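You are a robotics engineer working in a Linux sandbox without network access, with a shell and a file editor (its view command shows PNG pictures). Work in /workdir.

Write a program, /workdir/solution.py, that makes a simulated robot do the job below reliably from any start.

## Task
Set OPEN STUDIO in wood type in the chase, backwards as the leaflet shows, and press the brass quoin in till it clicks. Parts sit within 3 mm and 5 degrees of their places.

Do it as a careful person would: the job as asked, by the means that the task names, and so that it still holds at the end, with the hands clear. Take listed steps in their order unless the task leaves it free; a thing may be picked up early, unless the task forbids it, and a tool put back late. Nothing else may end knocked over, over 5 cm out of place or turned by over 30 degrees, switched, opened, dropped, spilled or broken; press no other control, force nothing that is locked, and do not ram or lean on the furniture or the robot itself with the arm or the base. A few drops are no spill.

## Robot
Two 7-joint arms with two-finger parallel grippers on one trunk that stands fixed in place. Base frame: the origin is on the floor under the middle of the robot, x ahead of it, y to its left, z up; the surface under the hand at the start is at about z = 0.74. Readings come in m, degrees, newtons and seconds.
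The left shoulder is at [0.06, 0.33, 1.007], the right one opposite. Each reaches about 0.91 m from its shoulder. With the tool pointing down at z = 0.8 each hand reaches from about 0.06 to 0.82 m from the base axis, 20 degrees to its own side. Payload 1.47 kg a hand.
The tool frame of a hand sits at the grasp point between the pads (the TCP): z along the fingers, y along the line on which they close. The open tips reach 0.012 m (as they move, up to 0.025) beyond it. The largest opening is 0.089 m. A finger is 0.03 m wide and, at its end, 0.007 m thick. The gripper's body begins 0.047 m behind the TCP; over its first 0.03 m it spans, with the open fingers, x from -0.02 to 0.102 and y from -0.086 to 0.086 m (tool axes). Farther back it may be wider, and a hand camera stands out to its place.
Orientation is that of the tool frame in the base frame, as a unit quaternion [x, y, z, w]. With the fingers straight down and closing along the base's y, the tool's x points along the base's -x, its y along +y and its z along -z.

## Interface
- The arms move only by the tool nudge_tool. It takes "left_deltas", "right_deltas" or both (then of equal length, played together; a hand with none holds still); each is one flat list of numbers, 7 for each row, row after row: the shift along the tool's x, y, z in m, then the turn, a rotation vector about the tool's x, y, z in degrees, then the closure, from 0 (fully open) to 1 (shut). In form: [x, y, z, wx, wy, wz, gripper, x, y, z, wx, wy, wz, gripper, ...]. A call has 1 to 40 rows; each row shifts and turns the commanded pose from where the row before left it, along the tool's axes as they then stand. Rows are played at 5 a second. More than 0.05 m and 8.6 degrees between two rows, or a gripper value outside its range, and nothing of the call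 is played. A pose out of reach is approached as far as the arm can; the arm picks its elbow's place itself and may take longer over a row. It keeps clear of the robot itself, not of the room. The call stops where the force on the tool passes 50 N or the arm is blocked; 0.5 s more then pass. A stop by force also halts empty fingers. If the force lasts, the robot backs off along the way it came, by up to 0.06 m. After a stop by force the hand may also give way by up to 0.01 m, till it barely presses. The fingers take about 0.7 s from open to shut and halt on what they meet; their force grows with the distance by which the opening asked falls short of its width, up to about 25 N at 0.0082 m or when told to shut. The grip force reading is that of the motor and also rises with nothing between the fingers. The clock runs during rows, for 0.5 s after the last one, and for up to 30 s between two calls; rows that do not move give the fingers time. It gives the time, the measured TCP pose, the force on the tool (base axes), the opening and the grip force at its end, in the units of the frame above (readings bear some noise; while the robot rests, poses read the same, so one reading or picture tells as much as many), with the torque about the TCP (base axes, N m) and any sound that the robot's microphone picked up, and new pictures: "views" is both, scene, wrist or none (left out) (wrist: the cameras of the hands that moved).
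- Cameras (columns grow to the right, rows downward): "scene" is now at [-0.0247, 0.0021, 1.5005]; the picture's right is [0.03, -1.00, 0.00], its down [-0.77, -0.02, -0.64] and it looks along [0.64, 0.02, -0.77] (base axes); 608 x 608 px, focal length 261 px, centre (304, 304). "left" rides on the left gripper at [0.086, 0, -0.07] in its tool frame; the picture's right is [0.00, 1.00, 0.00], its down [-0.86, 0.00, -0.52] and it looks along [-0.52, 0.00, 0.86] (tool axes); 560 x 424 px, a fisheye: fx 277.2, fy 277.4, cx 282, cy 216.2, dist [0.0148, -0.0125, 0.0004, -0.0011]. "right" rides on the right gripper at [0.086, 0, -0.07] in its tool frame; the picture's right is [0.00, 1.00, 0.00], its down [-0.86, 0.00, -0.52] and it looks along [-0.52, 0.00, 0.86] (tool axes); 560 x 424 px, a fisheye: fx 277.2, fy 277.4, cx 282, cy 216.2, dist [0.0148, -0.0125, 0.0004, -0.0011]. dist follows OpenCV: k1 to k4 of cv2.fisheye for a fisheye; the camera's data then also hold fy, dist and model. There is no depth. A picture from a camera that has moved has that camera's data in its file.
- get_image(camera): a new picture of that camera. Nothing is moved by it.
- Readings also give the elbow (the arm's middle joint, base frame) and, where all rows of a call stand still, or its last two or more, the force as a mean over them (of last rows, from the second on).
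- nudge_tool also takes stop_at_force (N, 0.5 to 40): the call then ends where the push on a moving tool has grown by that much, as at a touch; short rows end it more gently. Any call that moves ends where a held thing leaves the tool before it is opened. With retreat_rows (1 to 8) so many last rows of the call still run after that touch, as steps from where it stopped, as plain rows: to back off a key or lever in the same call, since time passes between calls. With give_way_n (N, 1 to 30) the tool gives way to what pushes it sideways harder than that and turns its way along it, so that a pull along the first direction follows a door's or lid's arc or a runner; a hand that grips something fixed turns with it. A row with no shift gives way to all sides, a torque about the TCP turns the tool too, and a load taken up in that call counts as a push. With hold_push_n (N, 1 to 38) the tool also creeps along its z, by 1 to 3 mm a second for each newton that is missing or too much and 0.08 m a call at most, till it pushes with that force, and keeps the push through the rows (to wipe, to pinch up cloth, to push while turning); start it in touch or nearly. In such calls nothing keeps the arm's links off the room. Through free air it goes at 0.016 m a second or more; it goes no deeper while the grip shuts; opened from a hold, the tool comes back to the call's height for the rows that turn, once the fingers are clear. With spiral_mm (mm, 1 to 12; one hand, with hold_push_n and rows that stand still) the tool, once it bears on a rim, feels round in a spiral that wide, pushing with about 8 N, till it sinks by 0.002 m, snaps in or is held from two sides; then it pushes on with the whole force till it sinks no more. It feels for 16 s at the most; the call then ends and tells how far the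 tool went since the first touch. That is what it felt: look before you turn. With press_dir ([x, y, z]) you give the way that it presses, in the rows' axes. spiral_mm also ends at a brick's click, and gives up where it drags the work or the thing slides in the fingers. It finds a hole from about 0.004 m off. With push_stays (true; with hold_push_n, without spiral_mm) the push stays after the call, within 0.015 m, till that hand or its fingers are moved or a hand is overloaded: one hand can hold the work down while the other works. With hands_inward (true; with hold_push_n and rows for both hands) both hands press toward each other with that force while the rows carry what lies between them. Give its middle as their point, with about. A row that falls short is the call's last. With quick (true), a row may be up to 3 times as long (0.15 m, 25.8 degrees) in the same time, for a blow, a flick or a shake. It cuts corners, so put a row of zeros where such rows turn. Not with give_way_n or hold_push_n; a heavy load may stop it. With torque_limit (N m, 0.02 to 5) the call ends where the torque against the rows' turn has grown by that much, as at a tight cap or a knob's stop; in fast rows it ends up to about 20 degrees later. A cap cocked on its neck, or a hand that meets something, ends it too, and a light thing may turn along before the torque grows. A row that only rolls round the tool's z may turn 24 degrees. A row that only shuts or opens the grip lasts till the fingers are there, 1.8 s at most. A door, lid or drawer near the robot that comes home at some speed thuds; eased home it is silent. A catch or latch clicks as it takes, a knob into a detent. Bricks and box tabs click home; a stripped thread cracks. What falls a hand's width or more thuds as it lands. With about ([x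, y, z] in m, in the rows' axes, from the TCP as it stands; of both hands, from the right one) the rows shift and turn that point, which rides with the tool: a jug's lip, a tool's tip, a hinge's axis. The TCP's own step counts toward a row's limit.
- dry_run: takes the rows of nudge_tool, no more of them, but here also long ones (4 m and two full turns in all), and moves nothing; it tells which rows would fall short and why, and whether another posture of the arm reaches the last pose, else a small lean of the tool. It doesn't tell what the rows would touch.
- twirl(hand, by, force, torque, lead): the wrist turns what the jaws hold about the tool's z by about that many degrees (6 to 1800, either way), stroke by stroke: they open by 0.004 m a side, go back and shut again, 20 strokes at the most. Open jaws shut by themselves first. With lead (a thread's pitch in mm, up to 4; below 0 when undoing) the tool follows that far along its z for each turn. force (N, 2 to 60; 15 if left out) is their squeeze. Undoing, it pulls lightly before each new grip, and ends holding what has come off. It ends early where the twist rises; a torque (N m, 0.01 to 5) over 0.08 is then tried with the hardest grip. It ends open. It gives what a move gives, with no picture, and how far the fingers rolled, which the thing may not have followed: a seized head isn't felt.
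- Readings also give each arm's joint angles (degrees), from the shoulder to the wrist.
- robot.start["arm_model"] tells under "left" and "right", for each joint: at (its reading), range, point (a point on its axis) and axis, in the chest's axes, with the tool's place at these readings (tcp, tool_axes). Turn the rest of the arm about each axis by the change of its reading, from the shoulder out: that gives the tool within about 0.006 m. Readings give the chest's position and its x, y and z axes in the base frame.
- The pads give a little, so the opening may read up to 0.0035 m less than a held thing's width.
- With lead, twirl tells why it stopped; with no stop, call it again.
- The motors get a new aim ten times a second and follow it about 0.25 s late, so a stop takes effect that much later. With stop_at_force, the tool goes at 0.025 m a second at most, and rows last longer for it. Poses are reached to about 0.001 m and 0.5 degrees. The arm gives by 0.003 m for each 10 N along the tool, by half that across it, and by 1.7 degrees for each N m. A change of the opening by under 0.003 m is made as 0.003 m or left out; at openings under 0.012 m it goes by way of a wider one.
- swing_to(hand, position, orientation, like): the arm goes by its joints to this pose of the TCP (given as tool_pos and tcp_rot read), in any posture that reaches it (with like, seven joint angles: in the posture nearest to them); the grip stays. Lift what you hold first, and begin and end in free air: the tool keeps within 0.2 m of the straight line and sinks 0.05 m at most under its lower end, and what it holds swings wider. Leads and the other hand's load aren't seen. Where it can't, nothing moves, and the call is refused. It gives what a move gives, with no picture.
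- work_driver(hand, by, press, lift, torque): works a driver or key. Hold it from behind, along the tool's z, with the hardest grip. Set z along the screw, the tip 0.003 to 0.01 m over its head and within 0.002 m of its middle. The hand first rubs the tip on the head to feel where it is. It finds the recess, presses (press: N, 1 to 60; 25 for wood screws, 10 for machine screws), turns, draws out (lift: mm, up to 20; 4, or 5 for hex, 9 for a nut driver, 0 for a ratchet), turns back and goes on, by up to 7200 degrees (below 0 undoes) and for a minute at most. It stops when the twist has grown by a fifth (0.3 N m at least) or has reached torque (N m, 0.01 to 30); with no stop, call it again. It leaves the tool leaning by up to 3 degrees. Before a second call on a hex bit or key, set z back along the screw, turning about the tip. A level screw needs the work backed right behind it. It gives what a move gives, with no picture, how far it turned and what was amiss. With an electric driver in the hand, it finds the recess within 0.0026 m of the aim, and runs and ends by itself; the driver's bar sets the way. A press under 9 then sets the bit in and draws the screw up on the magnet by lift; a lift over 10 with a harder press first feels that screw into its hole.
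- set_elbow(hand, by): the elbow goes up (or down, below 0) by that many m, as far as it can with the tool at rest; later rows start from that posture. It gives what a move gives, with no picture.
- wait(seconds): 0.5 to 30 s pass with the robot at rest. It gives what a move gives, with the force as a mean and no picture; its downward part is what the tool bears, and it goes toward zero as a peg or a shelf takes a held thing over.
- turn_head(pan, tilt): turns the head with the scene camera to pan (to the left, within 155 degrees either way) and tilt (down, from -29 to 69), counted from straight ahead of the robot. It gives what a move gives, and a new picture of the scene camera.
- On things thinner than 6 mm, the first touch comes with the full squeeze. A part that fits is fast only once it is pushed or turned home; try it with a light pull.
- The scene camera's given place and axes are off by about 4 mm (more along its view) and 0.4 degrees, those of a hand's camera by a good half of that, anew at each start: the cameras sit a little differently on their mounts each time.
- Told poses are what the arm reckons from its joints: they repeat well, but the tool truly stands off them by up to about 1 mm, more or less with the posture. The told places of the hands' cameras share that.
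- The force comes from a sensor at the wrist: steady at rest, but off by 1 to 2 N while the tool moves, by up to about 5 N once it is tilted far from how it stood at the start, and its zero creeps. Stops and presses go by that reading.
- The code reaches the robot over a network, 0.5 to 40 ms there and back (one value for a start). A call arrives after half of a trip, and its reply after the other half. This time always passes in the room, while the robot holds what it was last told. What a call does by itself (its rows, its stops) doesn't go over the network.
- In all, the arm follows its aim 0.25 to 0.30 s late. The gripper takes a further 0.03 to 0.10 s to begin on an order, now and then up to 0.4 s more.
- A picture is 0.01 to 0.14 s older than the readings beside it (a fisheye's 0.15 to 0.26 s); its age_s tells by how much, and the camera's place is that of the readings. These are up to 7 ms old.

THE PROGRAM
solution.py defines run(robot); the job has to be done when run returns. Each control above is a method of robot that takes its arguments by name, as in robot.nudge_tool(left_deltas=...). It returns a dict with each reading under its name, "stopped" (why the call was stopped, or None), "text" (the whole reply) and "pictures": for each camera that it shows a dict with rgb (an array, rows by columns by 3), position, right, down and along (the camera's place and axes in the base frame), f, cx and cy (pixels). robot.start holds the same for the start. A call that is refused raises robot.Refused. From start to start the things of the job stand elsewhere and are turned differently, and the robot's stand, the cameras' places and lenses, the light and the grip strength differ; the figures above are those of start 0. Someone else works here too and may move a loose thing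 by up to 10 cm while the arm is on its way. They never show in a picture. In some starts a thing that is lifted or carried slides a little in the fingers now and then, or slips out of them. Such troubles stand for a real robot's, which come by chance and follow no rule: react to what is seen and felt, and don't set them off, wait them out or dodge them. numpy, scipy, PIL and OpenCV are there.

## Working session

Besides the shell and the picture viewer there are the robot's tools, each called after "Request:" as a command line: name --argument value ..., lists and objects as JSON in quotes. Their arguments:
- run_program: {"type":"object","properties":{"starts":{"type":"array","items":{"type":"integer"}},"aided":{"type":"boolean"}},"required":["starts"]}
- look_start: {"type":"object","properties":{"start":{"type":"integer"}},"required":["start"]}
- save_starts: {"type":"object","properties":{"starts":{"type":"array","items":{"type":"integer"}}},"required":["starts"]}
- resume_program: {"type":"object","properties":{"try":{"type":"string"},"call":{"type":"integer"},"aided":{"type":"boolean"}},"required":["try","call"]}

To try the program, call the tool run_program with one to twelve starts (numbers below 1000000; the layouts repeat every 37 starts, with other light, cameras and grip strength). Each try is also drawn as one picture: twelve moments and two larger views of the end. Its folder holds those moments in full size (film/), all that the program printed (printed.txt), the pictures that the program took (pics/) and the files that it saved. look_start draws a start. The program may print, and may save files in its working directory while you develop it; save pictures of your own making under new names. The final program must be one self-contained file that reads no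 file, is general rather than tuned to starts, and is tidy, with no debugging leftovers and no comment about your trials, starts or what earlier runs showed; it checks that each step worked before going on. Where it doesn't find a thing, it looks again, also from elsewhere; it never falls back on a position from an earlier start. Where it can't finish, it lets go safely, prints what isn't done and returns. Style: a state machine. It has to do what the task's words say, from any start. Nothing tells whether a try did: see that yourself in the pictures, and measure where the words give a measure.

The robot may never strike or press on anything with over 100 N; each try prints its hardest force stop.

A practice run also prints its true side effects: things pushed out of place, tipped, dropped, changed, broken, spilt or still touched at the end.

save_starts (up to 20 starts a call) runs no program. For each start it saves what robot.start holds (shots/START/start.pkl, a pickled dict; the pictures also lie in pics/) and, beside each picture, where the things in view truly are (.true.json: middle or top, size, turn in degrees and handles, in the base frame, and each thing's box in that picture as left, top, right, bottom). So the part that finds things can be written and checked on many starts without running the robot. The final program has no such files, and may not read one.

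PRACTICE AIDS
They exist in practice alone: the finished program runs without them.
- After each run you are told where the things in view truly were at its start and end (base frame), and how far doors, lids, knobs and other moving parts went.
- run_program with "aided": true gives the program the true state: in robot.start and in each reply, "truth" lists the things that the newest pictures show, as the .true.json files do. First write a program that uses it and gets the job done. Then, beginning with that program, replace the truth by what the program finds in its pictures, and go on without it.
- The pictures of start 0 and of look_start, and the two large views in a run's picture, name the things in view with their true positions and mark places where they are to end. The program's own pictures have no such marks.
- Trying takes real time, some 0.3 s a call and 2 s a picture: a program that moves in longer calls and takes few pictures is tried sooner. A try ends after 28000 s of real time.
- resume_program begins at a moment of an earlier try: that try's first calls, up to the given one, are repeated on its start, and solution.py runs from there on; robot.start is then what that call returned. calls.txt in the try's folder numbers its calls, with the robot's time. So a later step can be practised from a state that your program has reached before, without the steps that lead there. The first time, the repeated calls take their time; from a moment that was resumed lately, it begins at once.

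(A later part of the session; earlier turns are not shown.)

```bash
cd /workdir; cat src/f_*.py src/g_*.py
```

```text
# ---------------------------------------------------------------- the arms

FINGERS_DOWN = np.diag([-1.0, 1.0, -1.0])
LONGEST_STRETCH = 0.634
CAMERA_MOUNT = Pose((0.0856, 0, -0.069), turn((0, 1, 0), -31.15) @ turn(UP, 90))


def tool_axes(yaw, lean=0.0, roll=0.0):
    """Tool axes; yaw is where its camera looks, and lean tips the fingers that way."""
    return Rotation.from_euler('ZYX', [yaw, -lean, roll], degrees=True).as_matrix() @ FINGERS_DOWN


def tool_angles(R):
    return Rotation.from_matrix(R @ FINGERS_DOWN).as_euler('ZYX', degrees=True) * (1, -1, 1)


def hand_boxes(inner, outer):
    """Middles and half sizes (tool frame) of boxes round the hand, as its fingers go between two openings."""
    tip, y = tip_reach(inner), outer / 2
    spans = [((-0.017, -y - 0.03, -0.047), (0.017, y + 0.03, tip - PAD_LENGTH)),
             ((-0.025, -0.091, -0.077), (0.107, 0.091, -0.042)),
             ((-0.048, -0.080, -0.150), (0.120, 0.080, -0.077)),
             ((-0.055, -0.055, -0.300), (0.055, 0.055, -0.150))]
    for s in (-1, 1):
        spans += [((-FINGER_WIDTH / 2, s * inner / 2, tip - PAD_LENGTH), (FINGER_WIDTH / 2, s * (y + FINGER_TIP), tip)),
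                  ((-0.008, s * inner / 2, tip - PAD_LENGTH), (0.008, s * (y + FINGER_BACK), tip - 7 * MM))]
    low, high = np.array(spans).transpose(1, 0, 2)
    return (low + high) / 2, np.abs(high - low) / 2


def clearance(places, axes, hand, boxes):
    """For many poses of the tool, at least how far the hand's boxes stay from the given ones."""
    middles, halves = hand
    least = np.full(len(places), np.inf)
    for pose, half in boxes:
        relative = axes.transpose(0, 2, 1) @ pose.R
        apart = np.einsum('ni,nij->nj', pose.p - places, axes)[:, None] - middles
        by_hand = np.abs(apart) - halves - (np.abs(relative) @ half)[:, None]
        by_box = np.abs(apart @ relative) - half - halves @ np.abs(relative)
        least = np.minimum(least, np.maximum(by_hand, by_box).max(2).min(1))
    return least


def lowest(places, axes, hand):
    """The height of the hand's lowest point."""
    middles, halves = hand
    return places[..., 2] + (axes[..., 2, :] @ middles.T - np.abs(axes[..., 2, :]) @ halves.T).min(-1)


def stacked(poses):
    return np.array([pose.p for pose in poses]), np.array([pose.R for pose in poses])


def line(start, end, step):
    """Poses from start (left out) to end, no more than a step or 4 degrees apart."""
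    spin = Rotation.from_matrix(end.R @ start.R.T).as_rotvec()
    count = int(max(np.linalg.norm(end.p - start.p) / step, np.degrees(np.linalg.norm(spin)) / 4)) + 1
    return [Pose(start.p + t * (end.p - start.p), Rotation.from_rotvec(t * spin).as_matrix() @ start.R)
            for t in np.arange(1, count + 1) / count]


class Arm:
    """One arm: its readings, what it can reach, and its moves."""

    def __init__(self, robot, name):
        self.robot, self.name = robot, name
        self.side = 1 if name == 'left' else -1
        self.shoulder = np.array(robot.start['chest position']) + (0.06, 0.33 * self.side, 0)
        place = self.shoulder + (0.30, 0.12 * self.side, 0.043)
        self.rest = Pose(place, tool_axes(self.bearing(place) + 60 * self.side))
        self.mount = CAMERA_MOUNT
        self.closure = 0.0
        self.clicks = 0
        self.read(robot.start)

    def read(self, reply):
        self.reply = reply
        self.pose = Pose(reply[self.name + '_tool_pos'], Rotation.from_quat(reply[self.name + '_tcp_rot']).as_matrix())
        self.gap, self.force = reply[self.name + '_finger_gap'], np.array(reply[self.name + '_contact_force'])
        self.swivel, self.roll = reply[self.name + '_joint angles'][2::4]
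        self.clicks += len(re.findall(r'heard:.*(?:snap|click)', reply.get('text', '')))

    def bearing(self, place):
        return np.degrees(np.arctan2(place[1] - self.shoulder[1], place[0] - self.shoulder[0]))

    def stretch(self, places, axes):
        """The distance from shoulder to wrist, and the angle that the last joint has left to its stop."""
        back = np.einsum('...i,...ij->...j', self.shoulder - places, axes) + (0, 0, 0.247)
        across = np.hypot(back[..., 0], back[..., 1])
        return np.hypot(back[..., 2], across - 0.076), np.degrees(np.arccos(back[..., 0] / across))

    def strain(self, places, axes):
        """A cost for holding the tool at poses; infinite beyond reach."""
        stretch, spare = self.stretch(places, axes)
        cost = 25 * np.maximum(stretch - 0.59, 0) + 10 * np.maximum(0.26 - stretch, 0) + 0.03 * np.maximum(35 - spare, 0)
        return np.where((stretch < LONGEST_STRETCH) & (stretch > 0.17) & (spare > 14), cost, np.inf)

    def angles_at(self, pose):
        """The tool's angles, with the yaw counted as the last joint has to turn for it."""
        angles, bearing = tool_angles(pose.R), self.bearing(pose.p)
        if pose is self.pose:
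            angles[0] += 360 * round((bearing + self.side * (self.roll + 180) - angles[0]) / 360)
        else:
            angles[0] = bearing + self.side * (self.side * (angles[0] - bearing) % 360)
        return angles

    def route(self, start, end, hand, floor, wall, corners=(), step=0.04):
        """Poses from start to end that keep the hand above a floor and off a box.

        They pass the corners if these are in reach, and the hand turns nearer in if it must.
        """
        first, last = self.angles_at(start), self.angles_at(end)
        room = min(0.02, clearance(*stacked([start, end]), hand, [wall]).min() - 0.002)
        routes = []
        for via, pull in itertools.product((corners, ()), (0, 0.04, 0.08, 0.13, 0.2)):
            inward = [p - pull * unit((p - self.shoulder) * (1, 0.4, 0)) for p in (start.p, end.p)]
            turning = np.array([inward[0], *via, inward[1]])
            gone = np.cumsum([0, *np.linalg.norm(np.diff(turning, axis=0), axis=1) + 1e-6])
            stops = [(start.p, first), *zip(turning, first + np.outer(gone / gone[-1], last - first)), (end.p, last)]
            poses = []
            for (p, a), (q, b) in zip(stops, stops[1:]):
                count = int(np.ceil(max(np.linalg.norm(q - p) / step, np.abs(b - a).sum() / 8) - 1e-6))
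                poses += [Pose(p + t * (q - p), tool_axes(*(a + t * (b - a)))) for t in np.arange(1, count + 1) / count]
            poses = [pose.shifted(UP * max(0, floor - lowest(pose.p, pose.R, hand))) for pose in poses[:-1]] + [end]
            places, axes = stacked(poses)
            fault = (max(room - clearance(places, axes, hand, [wall]).min(), 0)
                     + max(self.stretch(places, axes)[0].max() - LONGEST_STRETCH - 0.002, 0))
            if fault == 0:
                return poses
            routes.append((fault, poses))
        return min(routes, key=lambda route: route[0])[1]

    def in_steps(self, poses):
        """The poses, with more put in where they lie over a row apart."""
        steps = []
        for here, pose in zip([self.pose] + poses, poses):
            far = np.linalg.norm(pose.p - here.p) > 0.049 or np.trace(here.R.T @ pose.R) < 2.979
            steps += line(here, pose, 0.04) if far else [pose]
        return steps

    def rows(self, poses):
        """The argument that takes the tool from where it is through the poses."""
        rows = []
        for here, there in zip([self.pose] + poses, poses):
            spin = Rotation.from_matrix(here.R.T @ there.R).as_rotvec(degrees=True)
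            rows += [float(v) for v in (*here.to_local(there.p), *spin, self.closure)]
        return {self.name + '_deltas': rows}

    def can_follow(self, poses):
        """Whether the robot reckons that the arm can go through the poses."""
        every = -(-len(poses) // 38)
        try:
            return 'fall short' not in self.robot.dry_run(**self.rows(poses[every - 1:-1:every] + poses[-1:]))['text']
        except self.robot.Refused:
            return True

    def follow(self, poses, opening=None, look=False, **options):
        """Go through the poses, passing over a few that are out of reach. Tells whether the move ran to its end."""
        if opening is not None:
            self.closure = float(np.clip(1 - opening / FULL_GAP, 0, 1))
        if look:
            before = poses[-2] if len(poses) > 1 else self.pose
            poses = poses[:-1] + [Pose(0.25 * before.p + 0.75 * poses[-1].p, poses[-1].R)] + poses[-1:] * 3
        for _ in range(8):
            poses = self.in_steps(poses)
            views = 'wrist' if look and len(poses) <= 40 else 'none'
            self.read(self.robot.nudge_tool(**self.rows(poses[:40]), views=views, **options))
            short = re.search(r'out of reach.*?row (\d+)', self.reply['text'])
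            if short: dbg('SHORT', short[1], len(poses), show=True)
            poses = poses[int(short[1]) if short else 40:]
            if self.reply['stopped'] or not poses:
                break
        return not (self.reply['stopped'] or poses)

    def set_fingers(self, opening):
        self.closure = float(np.clip(1 - opening / FULL_GAP, 0, 1))
        self.read(self.robot.nudge_tool(**{self.name + '_deltas': [0.0] * 6 + [self.closure]}, views='none'))

    def feel(self, shift, force):
        """Shift the tool, slowly at the end, till it meets something."""
        end = self.pose.shifted(shift)
        near = end.shifted(-unit(shift) * min(8 * MM, np.linalg.norm(shift)))
        if self.follow(line(self.pose, near, 1.2 * MM) + line(near, end, 0.6 * MM), stop_at_force=force):
            # The arm still aims at the end and would spring there once it's free: take that back.
            lag = (end.p - self.pose.p) @ unit(shift)
            if lag > 0.8 * MM:
                self.follow([self.pose.shifted(-lag * unit(shift))])

    def swing_to_rest(self):
        """Go to the resting place with the elbow up, whatever the posture was."""
        try:
            self.read(self.robot.swing_to(hand=self.name, position=self.rest.p.tolist(),
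                                          orientation=Rotation.from_matrix(self.rest.R).as_quat().tolist(),
                                          like=[-self.side * float(self.bearing(self.rest.p)), -30, 0, 130, 0, 70, -120]))
        except self.robot.Refused:
            self.follow([self.rest])

    def shot(self):
        """The picture that came with the last move, or a new one, and the tool's pose for it."""
        if self.name not in self.reply.get('pictures', {}) or self.reply['stopped']:
            self.follow([self.pose], look=True)
        return self.reply['pictures'][self.name], self.pose


# ---------------------------------------------------------------- planning

@functools.lru_cache(None)
def grips(kind, closing):
    """Ways to hold a part across one of its axes: the tool's places and axes in the part's frame, and a cost."""
    shape = SHAPES[kind]
    across, other, high = np.eye(3)[[(0, 1, 2), (1, 0, 2), (2, 0, 1)][closing], ]
    side, top, foot = shape.half @ other, shape.half @ high - shape.relief * high[2], -shape.half @ high
    offsets = np.arange(-7, 8) * 8 * MM if kind == 'stick' else np.arange(-9, 10) * 2 * MM
    angle, offset, height = (v.ravel() for v in np.meshgrid(
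        np.arange(-180, 180, 7.5), offsets, np.arange(top - 1 * MM, foot, -1.5 * MM)))
    down = turn(across, angle) @ -high
    edge = np.cross(across, down)
    tips = np.outer(offset, other) + np.outer(height, high)
    x, z = (v.ravel() * MM for v in np.meshgrid(np.arange(-14, 15, 2), np.arange(0.25, 14, 0.5)))
    aside, up = ((tips @ way)[:, None] + np.outer(edge @ way, x) - np.outer(down @ way, z) for way in (other, high))
    touching = (np.abs(aside) < side) & (up > foot) & (up < top)
    bite = touching.sum(1) / (min(FINGER_WIDTH, 2 * side) / MM)
    lopsided = np.abs((aside * touching).sum(1)) / np.maximum(touching.sum(1), 1) / MM
    cost = (0.35 * np.maximum(9 - bite, 0) + 4 * np.maximum(4.5 - bite, 0) + 0.04 * np.abs(bite - 12.5)
            + 0.02 * lopsided + 0.01 * np.abs(offset) / MM + 0.05 * np.maximum(np.abs(offset) / MM - 30, 0))
    keep = bite > 3.4
    places = (tips - tip_reach(2 * shape.half[closing]) * down)[keep]
    axes = np.stack([edge, np.broadcast_to(across, edge.shape), down], -1)[keep]
    return np.vstack([places] * 2), np.vstack([axes, axes * (-1, -1, 1)]), np.tile(cost[keep], 2)


def setting_grips(kind):
    """The grips by which a part can go into the chase."""
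    places, axes, cost = grips(kind, 1)
    upright = lean_of(axes) < 40
    return places[upright], axes[upright], cost[upright]


def carried(pose, places, axes):
    """Tool poses in the world, from poses in a part's frame."""
    return pose.to_world(places), pose.R @ axes


def lean_of(axes):
    return np.degrees(np.arccos(np.clip(-axes[..., 2, 2], -1, 1)))


class Plan:
    """One pick: the arm, its grip in the part's frame, the fingers' opening, and the part's goal.

    The goal is the part's slot if final, else a place from which it's taken
    anew. The stance is how the part is turned as the fingers close on it.
    """

    def __init__(self, cost, arm, part, grip, opening, goal, final, stance=Pose((0, 0, 0))):
        self.cost, self.arm, self.part, self.grip, self.opening = cost, arm, part, grip, opening
        self.goal, self.final, self.stance = goal, final, stance
        self.width = 2 * np.abs(grip.R[:, 1]) @ part.shape.half

    @property
    def pick(self):
        return self.part.pose @ self.stance @ self.grip

    @property
    def hover(self):
        return self.pick @ Pose((0, 0, -0.06))

    @property
    def manner(self):
        """What sets this plan apart from others for the same part."""
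        return self.arm.name, self.final, tuple(np.round(self.pick.R[:2, 1]))


class Planner:
    """Chooses arm and grip so that the hand reaches and touches nothing but the part."""

    RELEASE = 5 * MM

    def __init__(self, bench, arms):
        self.bench, self.arms = bench, arms

    def obstacles(self, near, but=None, in_forme=None):
        bench = self.bench
        leaflet, half = bench.leaflet_box()
        boxes = [part.box for part in bench.loose if part is not but] + bench.chase_boxes()
        boxes += [part.box for part in bench.in_forme] if in_forme is None else in_forme
        boxes = [box for box in boxes if box_distance(near, box) < 0.22]
        return boxes + [bench.board_box(), (leaflet, half + 5 * MM),
                        (Pose((0, 0, bench.table_z - 1)), np.array([5, 5, 1]))]

    def reach_cost(self, arm, places, axes, rise=0.045):
        return np.maximum(arm.strain(places, axes), arm.strain(places + rise * UP, axes)) + 0.03 * lean_of(axes)

    def pick_costs(self, arm, part, width, places, axes, cost):
        """Add what it costs to take a part by these grips. Gives the costs and the fingers' openings."""
        places, axes = carried(part.pose, places, axes)
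        hover = places - 0.06 * axes[:, :, 2]
        cost = np.where(lean_of(axes) < 62, cost + np.maximum(self.reach_cost(arm, places, axes),
                                                              arm.strain(hover, axes)), np.inf)
        fit_for = np.flatnonzero(np.isfinite(cost))
        boxes = self.obstacles(part.pose.p, but=part)
        extra, opening = np.full(len(cost), np.inf), np.zeros(len(cost))
        for spare, penalty in ((14 * MM, 0), (7 * MM, 0.8)):
            room = clearance(places[fit_for], axes[fit_for], hand_boxes(width, width + spare), boxes)
            price = np.where(room > 1 * MM, penalty + 0.6 * np.maximum(3.5 - room / MM, 0), np.inf)
            better = fit_for[price < extra[fit_for]]
            extra[better], opening[better] = price[price < extra[fit_for]], width + spare
            fit_for = fit_for[price > 0.8]
        return cost + extra, opening

    # ---- straight into the slot

    def drops(self, slot, target, places, axes, spare, margin):
        """For each grip, the least height above the floor at which the part can be let go in its slot."""
        bench, width = self.bench, 2 * SHAPES[slot.kind].half[1]
        hand = hand_boxes(width, width + self.RELEASE)
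        packed = [(bench.chase @ Pose(other.place), other.part.shape.half) for other in bench.slots if other.part]
        boxes = [(pose, half + (margin, min(margin, 0), 0)) for pose, half in self.obstacles(target.p, in_forme=packed)
                 if box_distance(target.p, (pose, half)) < 0.14]
        places, axes = carried(target, places, axes)
        drop, waiting = np.full(len(places), np.inf), np.arange(len(places))
        for height in np.arange(max(slot.drop - 2 * MM, 0.8 * MM), slot.drop + spare, 0.6 * MM):
            room = np.min([clearance(places[waiting] + bench.chase.R @ way + height * UP, axes[waiting], hand, boxes)
                           for way in (0 * UP, -sum(slot.early + slot.late) * BACK_OFF)], 0)
            drop[waiting[room > 1.4 * MM]] = height
            waiting = waiting[room <= 1.4 * MM]
        return drop

    def targets(self, slot):
        """The pose in which a slot's part is let go; two if it looks the same either way round."""
        return [self.bench.chase @ Pose(slot.place - slot.short * AHEAD, turn(UP, yaw))
                for yaw in ((0, 180) if slot.kind in SAME_BOTH_WAYS else (0,))]

    def set_costs(self, arm, slot, target, places, axes, cost):
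        """Add what it costs to set a part by these grips."""
        cost = cost + self.reach_cost(arm, *carried(target, places, axes), rise=0.035)
        chosen = np.flatnonzero(cost < min(cost.min() + 6, 99))
        drop = np.full(len(cost), np.inf)
        drop[chosen] = self.drops(slot, target, places[chosen], axes[chosen], 3 * MM, 1 * MM)
        return cost + 0.3 * (drop - slot.drop) / MM

    def direct(self, part, slot):
        """Plans that take a part straight to its slot."""
        places, axes, cost = setting_grips(part.kind)
        plans = []
        for arm in self.arms if part.pose.tilt < 50 else ():
            pick, opening = self.pick_costs(arm, part, 2 * part.shape.half[1], places, axes, cost)
            for target in self.targets(slot):
                total = self.set_costs(arm, slot, target, places, axes, pick)
                for flip in (-1, 1):
                    k = np.where(axes[:, 1, 1] * flip > 0, total, np.inf).argmin()
                    if np.isfinite(total[k]) and axes[k, 1, 1] * flip > 0:
                        plans.append(Plan(total[k], arm, part, Pose(places[k], axes[k]), opening[k], target, True))
        return plans

    # ---- by way of a free spot

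    def free_spots(self, part, slot, on_edge=False):
        """Spots with room for a part, a cost for each, and the yaws in which it may lie there."""
        bench, radius = self.bench, np.linalg.norm(part.shape.half[:2])
        depths = [-BOARD_SIZE[1] / 2 - 2.5 * MM] if on_edge else np.arange(-0.33, 0.1, 0.03)
        spots = bench.board.to_world(np.stack(np.meshgrid(np.arange(-0.36, 0.37, 0.03), depths, [0]), -1).reshape(-1, 3))
        if on_edge:
            room = np.minimum(bench.off_chase(spots), BOARD_SIZE[0] / 2 + 0.03 - np.abs(bench.board.to_local(spots)[:, 0]))
        else:
            spots[:, 2] = bench.ground_under(spots)
            room = np.minimum(np.abs(bench.off_board(spots)) + 0.02, bench.off_chase(spots))
        room -= radius
        for other in bench.loose:
            if other is not part:
                room = np.minimum(room, box_distance(spots, other.box) - min(radius, 0.03))
        keep = [k for k in np.flatnonzero(room > 0.03) if bench.is_bare(spots[k], radius + 0.02)]
        spots, room = spots[keep], room[keep]
        costs = []
        for arm in self.arms:
            setting = self.set_costs(arm, slot, self.targets(slot)[0], *setting_grips(slot.kind)).min()
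            stretch = arm.stretch(spots + 0.07 * UP, FINGERS_DOWN)[0]
            costs.append(min(setting, 20) + 30 * np.maximum(stretch - 0.55, 0) + 20 * np.maximum(0.3 - stretch, 0))
        yaws = bench.board.yaw + np.arange(0, 360, 180 if on_edge else 20)
        return spots, np.min(costs, 0) + 25 * np.maximum(0.06 - room, 0), yaws

    def rests(self, arm, part, grip, posture, free_spots):
        """The best pose in which to lay a held part down, with its axes as in posture but for a yaw: (cost, pose)."""
        spots, spot_costs, yaws = free_spots
        width = 2 * np.abs(grip.R[:, 1]) @ part.shape.half
        turned = turn(UP, yaws) @ posture
        height = np.abs(posture[2]) @ part.shape.half + 0.7 * MM
        which, way = (v.ravel() for v in np.meshgrid(np.arange(len(spots)), np.arange(len(turned))))
        places, axes = spots[which] + height * UP + turned[way] @ grip.p, turned[way] @ grip.R
        now = part.pose.R @ grip.R
        cost = (spot_costs[which] + self.reach_cost(arm, places, axes) + 2 * np.linalg.norm(places - part.pose.p, axis=1)
                + 0.1 * (3 - np.einsum('nij,ij->n', axes, now)))
        others = [other.box for other in self.bench.loose if other is not part]
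        cost[clearance(spots[which] + height * UP, turned[way], (np.zeros((1, 3)), part.shape.half[None]), others) < 0.025] = np.inf
        for k in np.argsort(cost)[:60]:
            if np.isfinite(cost[k]) and clearance(places[[k]], axes[[k]], hand_boxes(width, width + 0.014),
                                                  self.obstacles(places[k], but=part))[0] > 2 * MM:
                return cost[k], Pose(spots[which[k]] + height * UP, turned[way[k]])
        return np.inf, None

    @staticmethod
    def postures(part, closing):
        """Axes with which a part that is held across one of them may be laid down, and a cost for what it then needs."""
        up = part.pose.R[2]
        if abs(up[closing]) > 0.72 or part.shape.half[closing] > FULL_GAP / 2:
            return []
        if closing == 2:
            return [(max(FACES_UP[1:5], key=lambda R: R[2] @ up), 12)]
        rolls = [(roll, 0.05 * abs(roll)) for roll in (0, 10, -10, 20, -20)]
        if part.kind != 'stick' and up[2] < 0.7:
            rolls += [(side * roll, (3 if up[2] < -0.7 else 9) + 0.05 * (roll - 90) + 2 * (closing == 0))
                      for side in (-1, 1) for roll in (90, 100, 110)]
        if up[2] < -0.7:
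            rolls.append((180, 12))
        return [(turn(np.eye(3)[closing], roll), cost) for roll, cost in rolls]

    @staticmethod
    def stances(part):
        """A stick can be taken with the hand tipped a little to either side of it, at a cost."""
        for roll in (0, 12, -12, 24, -24) if part.kind == 'stick' else (0,):
            R = turn(RIGHT, roll)
            up = part.pose.R[2]
            yield Pose(up * ((np.abs(up @ R) - np.abs(up)) @ part.shape.half), R), 0.15 * abs(roll)

    def by_stages(self, part, slot):
        """Plans that lay a part down where it's easier to take, and face up if it can be done.

        A stick on its side can't be stood up in the fingers. If there is room, it's
        laid over the board's near edge, from where it rolls a quarter turn onto the table.
        """
        on_side = part.kind == 'stick' and part.pose.tilt > 45
        plans = self.to_spots(part, self.free_spots(part, slot, on_edge=True)) if on_side else []
        return plans or self.to_spots(part, self.free_spots(part, slot))

    def to_spots(self, part, spots):
        """Plans that take a part to one of the given free spots."""
        plans = []
        for closing, arm, (stance, stance_cost) in itertools.product(range(3), self.arms, self.stances(part)):
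            postures = self.postures(part, closing)
            if not postures or not len(spots[0]):
                continue
            places, axes, cost = grips(part.kind, closing)
            width = 2 * part.shape.half[closing]
            pick, opening = self.pick_costs(arm, part, width, *carried(stance, places, axes), cost + stance_cost)
            options = []
            for n, (R, posture_cost) in enumerate(postures):
                laid = carried(Pose(UP * (np.abs(R[2]) @ part.shape.half), R), places, axes)
                fine = (lowest(*laid, hand_boxes(width, width + 0.014)) > 2.5 * MM) & (lean_of(laid[1]) < 62)
                total = np.where(fine, pick + posture_cost, np.inf)
                for flip in (-1, 1):
                    ranked = np.where(axes[:, closing, 1] * flip > 0, total + 0.03 * lean_of(laid[1]), np.inf)
                    k = ranked.argmin()
                    options.append((ranked[k], total[k], k, n))
            for rank, total, k, n in sorted(options)[:4]:
                if np.isfinite(rank):
                    grip = Pose(places[k], axes[k])
                    extra, rest = self.rests(arm, part, grip, postures[n][0], spots)
                    if rest is not None:
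                        plans.append(Plan(total + extra + 5, arm, part, grip, opening[k], rest, False, stance))
        return plans

    def plans(self, parts, slot, good_enough):
        """Plans for filling a slot with one of the parts: by stages too, unless a direct one is good enough."""
        plans = [plan for part in parts for plan in self.direct(part, slot)]
        if min((plan.cost for plan in plans), default=np.inf) > good_enough:
            plans += [plan for part in parts for plan in self.by_stages(part, slot)]
        return plans
```

```bash
cd /workdir; sed -n 1,320p src/h_*.py
```

```text
# ------------------------------------------------------- the state machine

TOUCH = 2.5         # N; the chase slides at about twice that
OVER_WALL = CHASE_WALL + 1.5 * MM


class Compositor:
    """Each state is a method that does one step and returns the next state."""

    def __init__(self, robot):
        self.robot = robot
        self.arms = [Arm(robot, 'left'), Arm(robot, 'right')]
        self.bench = self.planner = None
        self.busy = None            # the arm that is over the bench
        self.plan = None
        self.held = None            # the held part's pose in the tool's frame
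        self.latest = None          # the slot that was filled last
        self.slope = 0.0            # how the stick that was set last rises to the right
        self.stray = None           # a part that lies in the chase where no grip fits
        self.spot = None            # where to look for a part that has gone astray
        self.empty_spots = []       # where a close look didn't bear a part out
        self.surveys = 0
        self.tries = collections.Counter()
        self.trouble = None

    def run(self):
        state = self.find_chase
        while state:
            dbg_state(self, state)
            try:
                state = state()
            except (self.robot.Refused, ArithmeticError, LookupError, ValueError) as error:
                dbg('ERROR', __import__('traceback').format_exc(), show=True)
                state = self.after_error(state, error)
        print(f'Not done: {self.trouble}.' if self.trouble else 'The forme is set and the quoin has clicked.')

    def after_error(self, state, error):
        """A move was refused or a step couldn't be worked out: start that step afresh, a few times."""
        if state == self.withdraw:
            self.trouble = self.trouble or f'the hand could not be taken away ({error})'
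            return None
        if not (self.bench and self.bench.survey) or self.too_often('error', 3):
            return self.stop(f'a step kept failing ({error})')
        return self.set_aside if self.held else self.choose

    @property
    def locked(self):
        return any(arm.clicks for arm in self.arms)

    @property
    def slot(self):
        """The first empty slot."""
        return next((slot for slot in self.bench.slots if slot.part is None), None)

    def too_often(self, what, limit):
        """Count a try at something for the present slot."""
        self.tries[self.slot, what] += 1
        return self.tries[self.slot, what] > limit

    def stop(self, trouble):
        self.trouble = trouble
        return self.withdraw

    # ---- moving about

    def hand_of(self, arm):
        """The boxes of a hand, with what it holds."""
        middles, halves = hand_boxes(arm.gap, arm.gap)
        if self.held is None:
            return middles, halves
        return np.vstack([middles, self.held.p]), np.vstack([halves, np.abs(self.held.R) @ self.plan.part.shape.half])

    def way(self, arm, start, end, loaded=False):
        """The poses between two, high enough over the bench; slower, and round the forme, with a part in hand."""
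        bench, hand = self.bench, self.hand_of(arm)
        if loaded:
            return arm.route(start, end, hand, bench.chase.p[2] + 0.038, bench.leaflet_box(),
                             bench.way_round(start.p, end.p), step=0.022)
        return arm.route(start, end, hand, bench.chase.p[2] + 0.05, bench.leaflet_box())

    def travel(self, arm, end, opening=None, look=False):
        """Take a hand to a pose above the bench, with the other one out of the way."""
        self.make_way(arm)
        self.busy = arm
        return arm.follow(self.way(arm, arm.pose, end), opening, look)

    def make_way(self, arm=None):
        """Take the hand that is over the bench to its resting place, unless it's the given one."""
        if self.busy not in (None, arm):
            arm, self.busy = self.busy, None
            arm.follow(self.way(arm, arm.pose, arm.rest), FULL_GAP)
            if np.linalg.norm(arm.pose.p - arm.rest.p) > 0.03 or abs(arm.swivel) > 25:
                arm.swing_to_rest()

    def photo(self, arm, gap=None):
        picture = HandPicture(*arm.shot(), gap or arm.gap, arm.mount)
        self.bench.read_colours(picture)
        return picture

    def back_out(self, arm, look=False, aside=0.0):
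        """Draw the fingers out along their length, then aside to bring the camera over the place."""
        poses = [arm.pose @ Pose((0, 0, -d)) for d in (0.003, 0.009, 0.018, 0.034, 0.058)]
        if aside:
            poses += line(poses[-1], poses[-1].shifted(0.015 * UP - aside * unit(arm.pose.R[:, 0] * (1, 1, 0))), 0.03)
        arm.follow(poses, look=look)

    def fingers_over(self, point):
        """Bring shut fingers over a point in the chase, square with it. Gives their pose with the tips at the point."""
        options = []
        for arm, flip, tip in itertools.product(self.arms, (0, 180), range(0, 35, 5)):
            R = turn(turn(UP, arm.bearing(point)) @ -AHEAD, tip) @ tool_axes(self.bench.chase.yaw + flip)
            pose = Pose(point, R) @ Pose((0, 0, -tip_reach(0)))
            cost = self.planner.reach_cost(arm, pose.p, R) + 0.08 * tip + (arm is not self.busy) - 0.2 * np.sum(R * arm.pose.R)
            options.append((cost, arm, pose))
        _, arm, pose = min(options, key=lambda option: option[0])
        pose = pose.shifted(UP * (point[2] - lowest(pose.p, pose.R, hand_boxes(0, 0))))
        self.travel(arm, pose.shifted(0.04 * UP), 0)
        arm.set_fingers(0)
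        return pose

    def touch(self, point):
        """Lower shut fingers at a point in the chase till they meet something. Tells how far above the point that is."""
        pose, arm = self.fingers_over(point), self.busy
        arm.follow(line(arm.pose, pose.shifted(0.014 * UP), 0.005))
        arm.feel(-0.019 * UP, 4)
        dbg('touched', (arm.pose.p - pose.p) * 1000, arm.name, tool_angles(pose.R), arm.reply['stopped'] is not None, show=True)
        return arm.pose.p[2] - pose.p[2]

    def view_of(self, arm, spot, distance, side_on, slope):
        """A pose from which a hand's camera looks down at a spot, or None if there is none."""
        bearing = arm.bearing(spot)
        yaw = arm.side * side_on + (0 if -arm.side * bearing > 25 else bearing + 25 * arm.side)
        for tip in range(0, 55, 5):
            tipped = turn(turn(UP, bearing) @ -AHEAD, tip)
            R = tipped @ tool_axes(yaw)
            pose = Pose(spot - distance * tipped @ tool_axes(yaw, slope)[:, 2] - R @ arm.mount.p, R)
            pose = pose.shifted(UP * max(0, self.bench.chase.p[2] + 0.05 - lowest(pose.p, R, self.hand_of(arm))))
            if (np.isfinite(arm.strain(pose.p, R)) and arm.stretch(pose.p, R)[0] < 0.62
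                    and clearance(*stacked([pose]), self.hand_of(arm), [self.bench.leaflet_box()])[0] > 0.03):
                return pose
        return None

    def shots(self, arm, views):
        """Take a picture from each view that there is."""
        shots = []
        for pose in filter(None, views):
            self.travel(arm, pose, FULL_GAP, look=True)
            shots.append(arm.shot())
        return shots

    # ---- states: finding things

    def find_chase(self):
        for arm in self.arms:
            arm.swing_to_rest()
        for pan, tilt in ((0, 52), (20, 45), (-20, 45), (0, 65)):
            scene = [Picture(self.robot.turn_head(pan=pan, tilt=tilt)['pictures']['scene'])]
            match, chase = find_slab(scene, CHASE_OUTER, 0.762)
            if match > 0.6:
                board = find_slab(scene, BOARD_SIZE[:2], 0.752)[1]
                self.bench = Bench(chase.shifted(-0.006 * UP), board)
                self.planner = Planner(self.bench, self.arms)
                return self.survey
        return self.stop('the chase was not found')

    def survey(self):
        """Both hands photograph the bench, each time from other places."""
        bench, again = self.bench, self.surveys % 3
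        self.surveys += 1
        depths = ((-0.125, 0.035), (-0.2, 0.09), (-0.26, -0.06))[again]
        widths = ((0.40, 0.24, 0.08), (0.48, 0.32, 0.16, 0), (0.44, 0.26, 0.08))[again]
        spots = [(x, depths[0]) for x in widths] + [(x, depths[1]) for x in widths[::-1]]
        pictures = []
        for arm in sorted(self.arms, key=lambda arm: arm is not self.busy):
            shots = self.shots(arm, [self.view_of(arm, bench.board.to_world((-arm.side * x, y, 0)), 0.25,
                                                  (0, 130, 65)[again], 18) for x, y in spots])
            if self.surveys == 1:
                mount, support = find_mount(shots, arm.mount)
                arm.mount = mount if support > 0.4 else arm.mount
                dbg('mount', mount.p * 1000, support)
            pictures += [HandPicture(data, pose, FULL_GAP, arm.mount) for data, pose in shots]
        if not bench.measure_fixed_things(pictures):
            return self.stop('the chase or its board could not be measured') if self.too_often('chase', 2) else self.survey
        bench.loose = []
        bench.discover(pictures, fallen=self.surveys > 1)
        dbg('chase', bench.chase.p, 'found', ' '.join(part.kind + ('/%.0f' % part.pose.tilt if part.pose.tilt > 1 else '') for part in bench.loose), show=True)
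        return self.choose

    def look_around(self):
        """Look at a spot from all sides, for a part that has gone astray there."""
        bench = self.bench
        spot = np.append(self.spot[:2], bench.board.p[2])
        arm = min(self.arms, key=lambda arm: np.linalg.norm(spot - arm.shoulder) + 0.15 * (arm is not self.busy))
        shots = self.shots(arm, [self.view_of(arm, spot, 0.2, side_on, 32) for side_on in (15, 105, 195, 285)])
        pictures = [HandPicture(data, pose, FULL_GAP, arm.mount) for data, pose in shots]
        for picture in pictures:
            bench.read_colours(picture)
        if bench.off_chase(spot) < 0.04:
            if not bench.follow_chase(pictures) and not self.too_often('chase', 2):
                return self.survey
            for slot in bench.review_forme(pictures):
                slot.part = None
        bench.loose = [part for part in bench.loose if np.linalg.norm((part.pose.p - spot)[:2]) > 0.03]
        bench.forget_missing(pictures)
        bench.discover(pictures, within=0.3, fallen=True)
        dbg('around', len(pictures), ' '.join(part.kind + ('/%.0f' % part.pose.tilt if part.pose.tilt > 1 else '') for part in bench.loose), show=True)
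        return self.choose

    def choose(self):
        """Decide on the next step."""
        slot, bench = self.slot, self.bench
        if bench.lost_chase:
            return self.survey
        if slot is None:
            return self.proof if self.locked else self.press
        if self.too_often('plan', 20):
            return self.stop(f'the {slot.kind} could not be set')
        later = [other for other in bench.slots[bench.slots.index(slot):] if other.part]
        short, skew = (3 * MM, 4) if later or slot.kind == 'quoin' else (25 * MM, 10)
        for part in bench.loose:
            if bench.stands_at(slot, part, short, skew) and not self.too_often('take over', 1):
                bench.loose.remove(part)
                part.pose = bench.laid_flat(part.shape, part.pose, part.pose.p + UP)
                slot.part, self.latest = part, slot
                dbg('take over', slot.kind, show=True)
                if later or slot.kind == 'quoin':
                    return self.choose
                self.fingers_over(part.pose.p + 0.01 * UP)
                return self.push
        if self.locked or any(other.kind == 'stick' for other in later):
            return self.stop(f'the {slot.kind} is not right and is shut in') if self.too_often('survey', 1) else self.survey
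        for other in later:
            bench.loose.append(other.part)
            other.part = None
        return self.plan_pick

    def plan_pick(self):
        """Plan how to take the next part; first what lies in the chase and doesn't belong there."""
        slot, bench, planner = self.slot, self.bench, self.planner
        if self.busy and abs(self.busy.swivel) > 65:
            self.make_way()
        parts = [part for part in bench.loose if part.kind == slot.kind]
        if not parts and slot.kind in LETTER_WIDTHS:
            parts = [part for part in bench.loose if part.unreadable]
        if not parts:
            return self.stop(f'the {slot.kind} was not found') if self.too_often('survey', 3) else self.survey
        strays = [part for part in bench.loose if bench.off_chase(part.pose.p) < 0.01]
        parts = [part for part in parts if part in strays] or parts
        in_the_way = [part for part in strays if part not in parts and self.tries[slot, 'drag'] < 3]
        if in_the_way:
            self.plan = self.best_plan([plan for part in in_the_way for plan in planner.by_stages(part, slot)])
        else:
            self.plan = self.best_plan(planner.plans(parts, slot, 5 - self.tries[slot, 'plan'] // 4 * 5))
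        if self.plan is None and strays and not self.too_often('drag', 2):
            self.stray = (in_the_way or strays)[0]
            return self.drag
        near = [part for part in bench.loose if part not in parts
                and min(box_distance(part.pose.p, other.box) for other in parts) < 0.06]
        self.plan = self.plan or self.best_plan([plan for part in near for plan in planner.by_stages(part, slot)])
        if self.plan is None and self.busy:
            self.make_way()
            return self.choose
        if self.plan is None:
            return self.stop(f'no way to take the {slot.kind}') if self.too_often('survey', 3) else self.survey
        dbg('plan', self.plan.part.kind, self.plan.arm.name, self.plan.cost, self.plan.part.pose.p, 'tool', tool_angles(self.plan.pick.R),
            'tip', self.plan.grip.to_world((0, 0, tip_reach(self.plan.width))) * 1000, '' if self.plan.final else 'rest', show=True)
        return self.approach

    def best_plan(self, plans):
        """The cheapest plan that the arm can follow. What has failed costs more, and so does one more stage."""
        def price(plan):
            return (plan.cost + 0.3 * (plan.arm is not self.busy) + 2 * self.tries[self.slot, plan.manner]
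                    + 2 * self.tries[self.slot, 'stage'] * (not plan.final)
                    + 6 * sum(np.linalg.norm(spot - plan.part.pose.p) < 0.02 for spot in self.empty_spots))
        return next((plan for plan in sorted(plans, key=price)[:12] if self.in_reach(plan)), None)

    def in_reach(self, plan):
        arm, down = plan.arm, plan.goal @ plan.grip
        lifted, above = plan.pick.shifted(0.04 * UP), down.shifted(0.03 * UP)
        self.make_way(arm)
        ok = arm.can_follow(self.way(arm, arm.pose, plan.hover) + [plan.pick] + self.way(arm, lifted, above, True) + [down])
        if not ok:
            dbg('not in reach', arm.name, tool_angles(plan.pick.R), tool_angles(down.R), show=True)
        return ok

    # ---- states: taking a part

    def approach(self):
        """Hover over the part and look at it again; it may have been moved."""
        plan, bench = self.plan, self.bench
        if not self.travel(plan.arm, plan.hover, plan.opening, look=True):
            dbg('stopped', plan.arm.reply['stopped'], show=True)
            return self.failed()
        picture = self.photo(plan.arm)
        before = plan.part
        part = bench.look_closer(before, picture)
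        bench.forget_missing([picture])
        bench.discover([picture], within=0.26)
        if part is None:
            dbg('not there', show=True)
            self.spot = before.pose.p
            self.empty_spots.append(self.spot)
            return self.look_around
        if part.kind in SAME_BOTH_WAYS and part.pose.R[:, 1] @ before.pose.R[:, 1] < 0:
            part.pose = part.pose @ Pose((0, 0, 0), turn(UP, 180))
        plan.part = part
        moved = before.pose.inverse() @ part.pose
        dbg('seen', part.kind, moved.p * 1000, moved.yaw, part.pose.tilt, part.colour, part.edges)
        room = clearance(*stacked([plan.pick]), hand_boxes(plan.width, plan.opening),
                         self.planner.obstacles(part.pose.p, but=part))[0]
        if part.kind != before.kind or np.linalg.norm(moved.p) > 0.008 or np.trace(moved.R) < 2.97 or room < 0.3 * MM:
            return self.choose
        return self.grip

    def failed(self):
        """Note that the plan didn't work, so that another gets its turn."""
        self.tries[self.slot, self.plan.manner] += 1
        return self.choose
```

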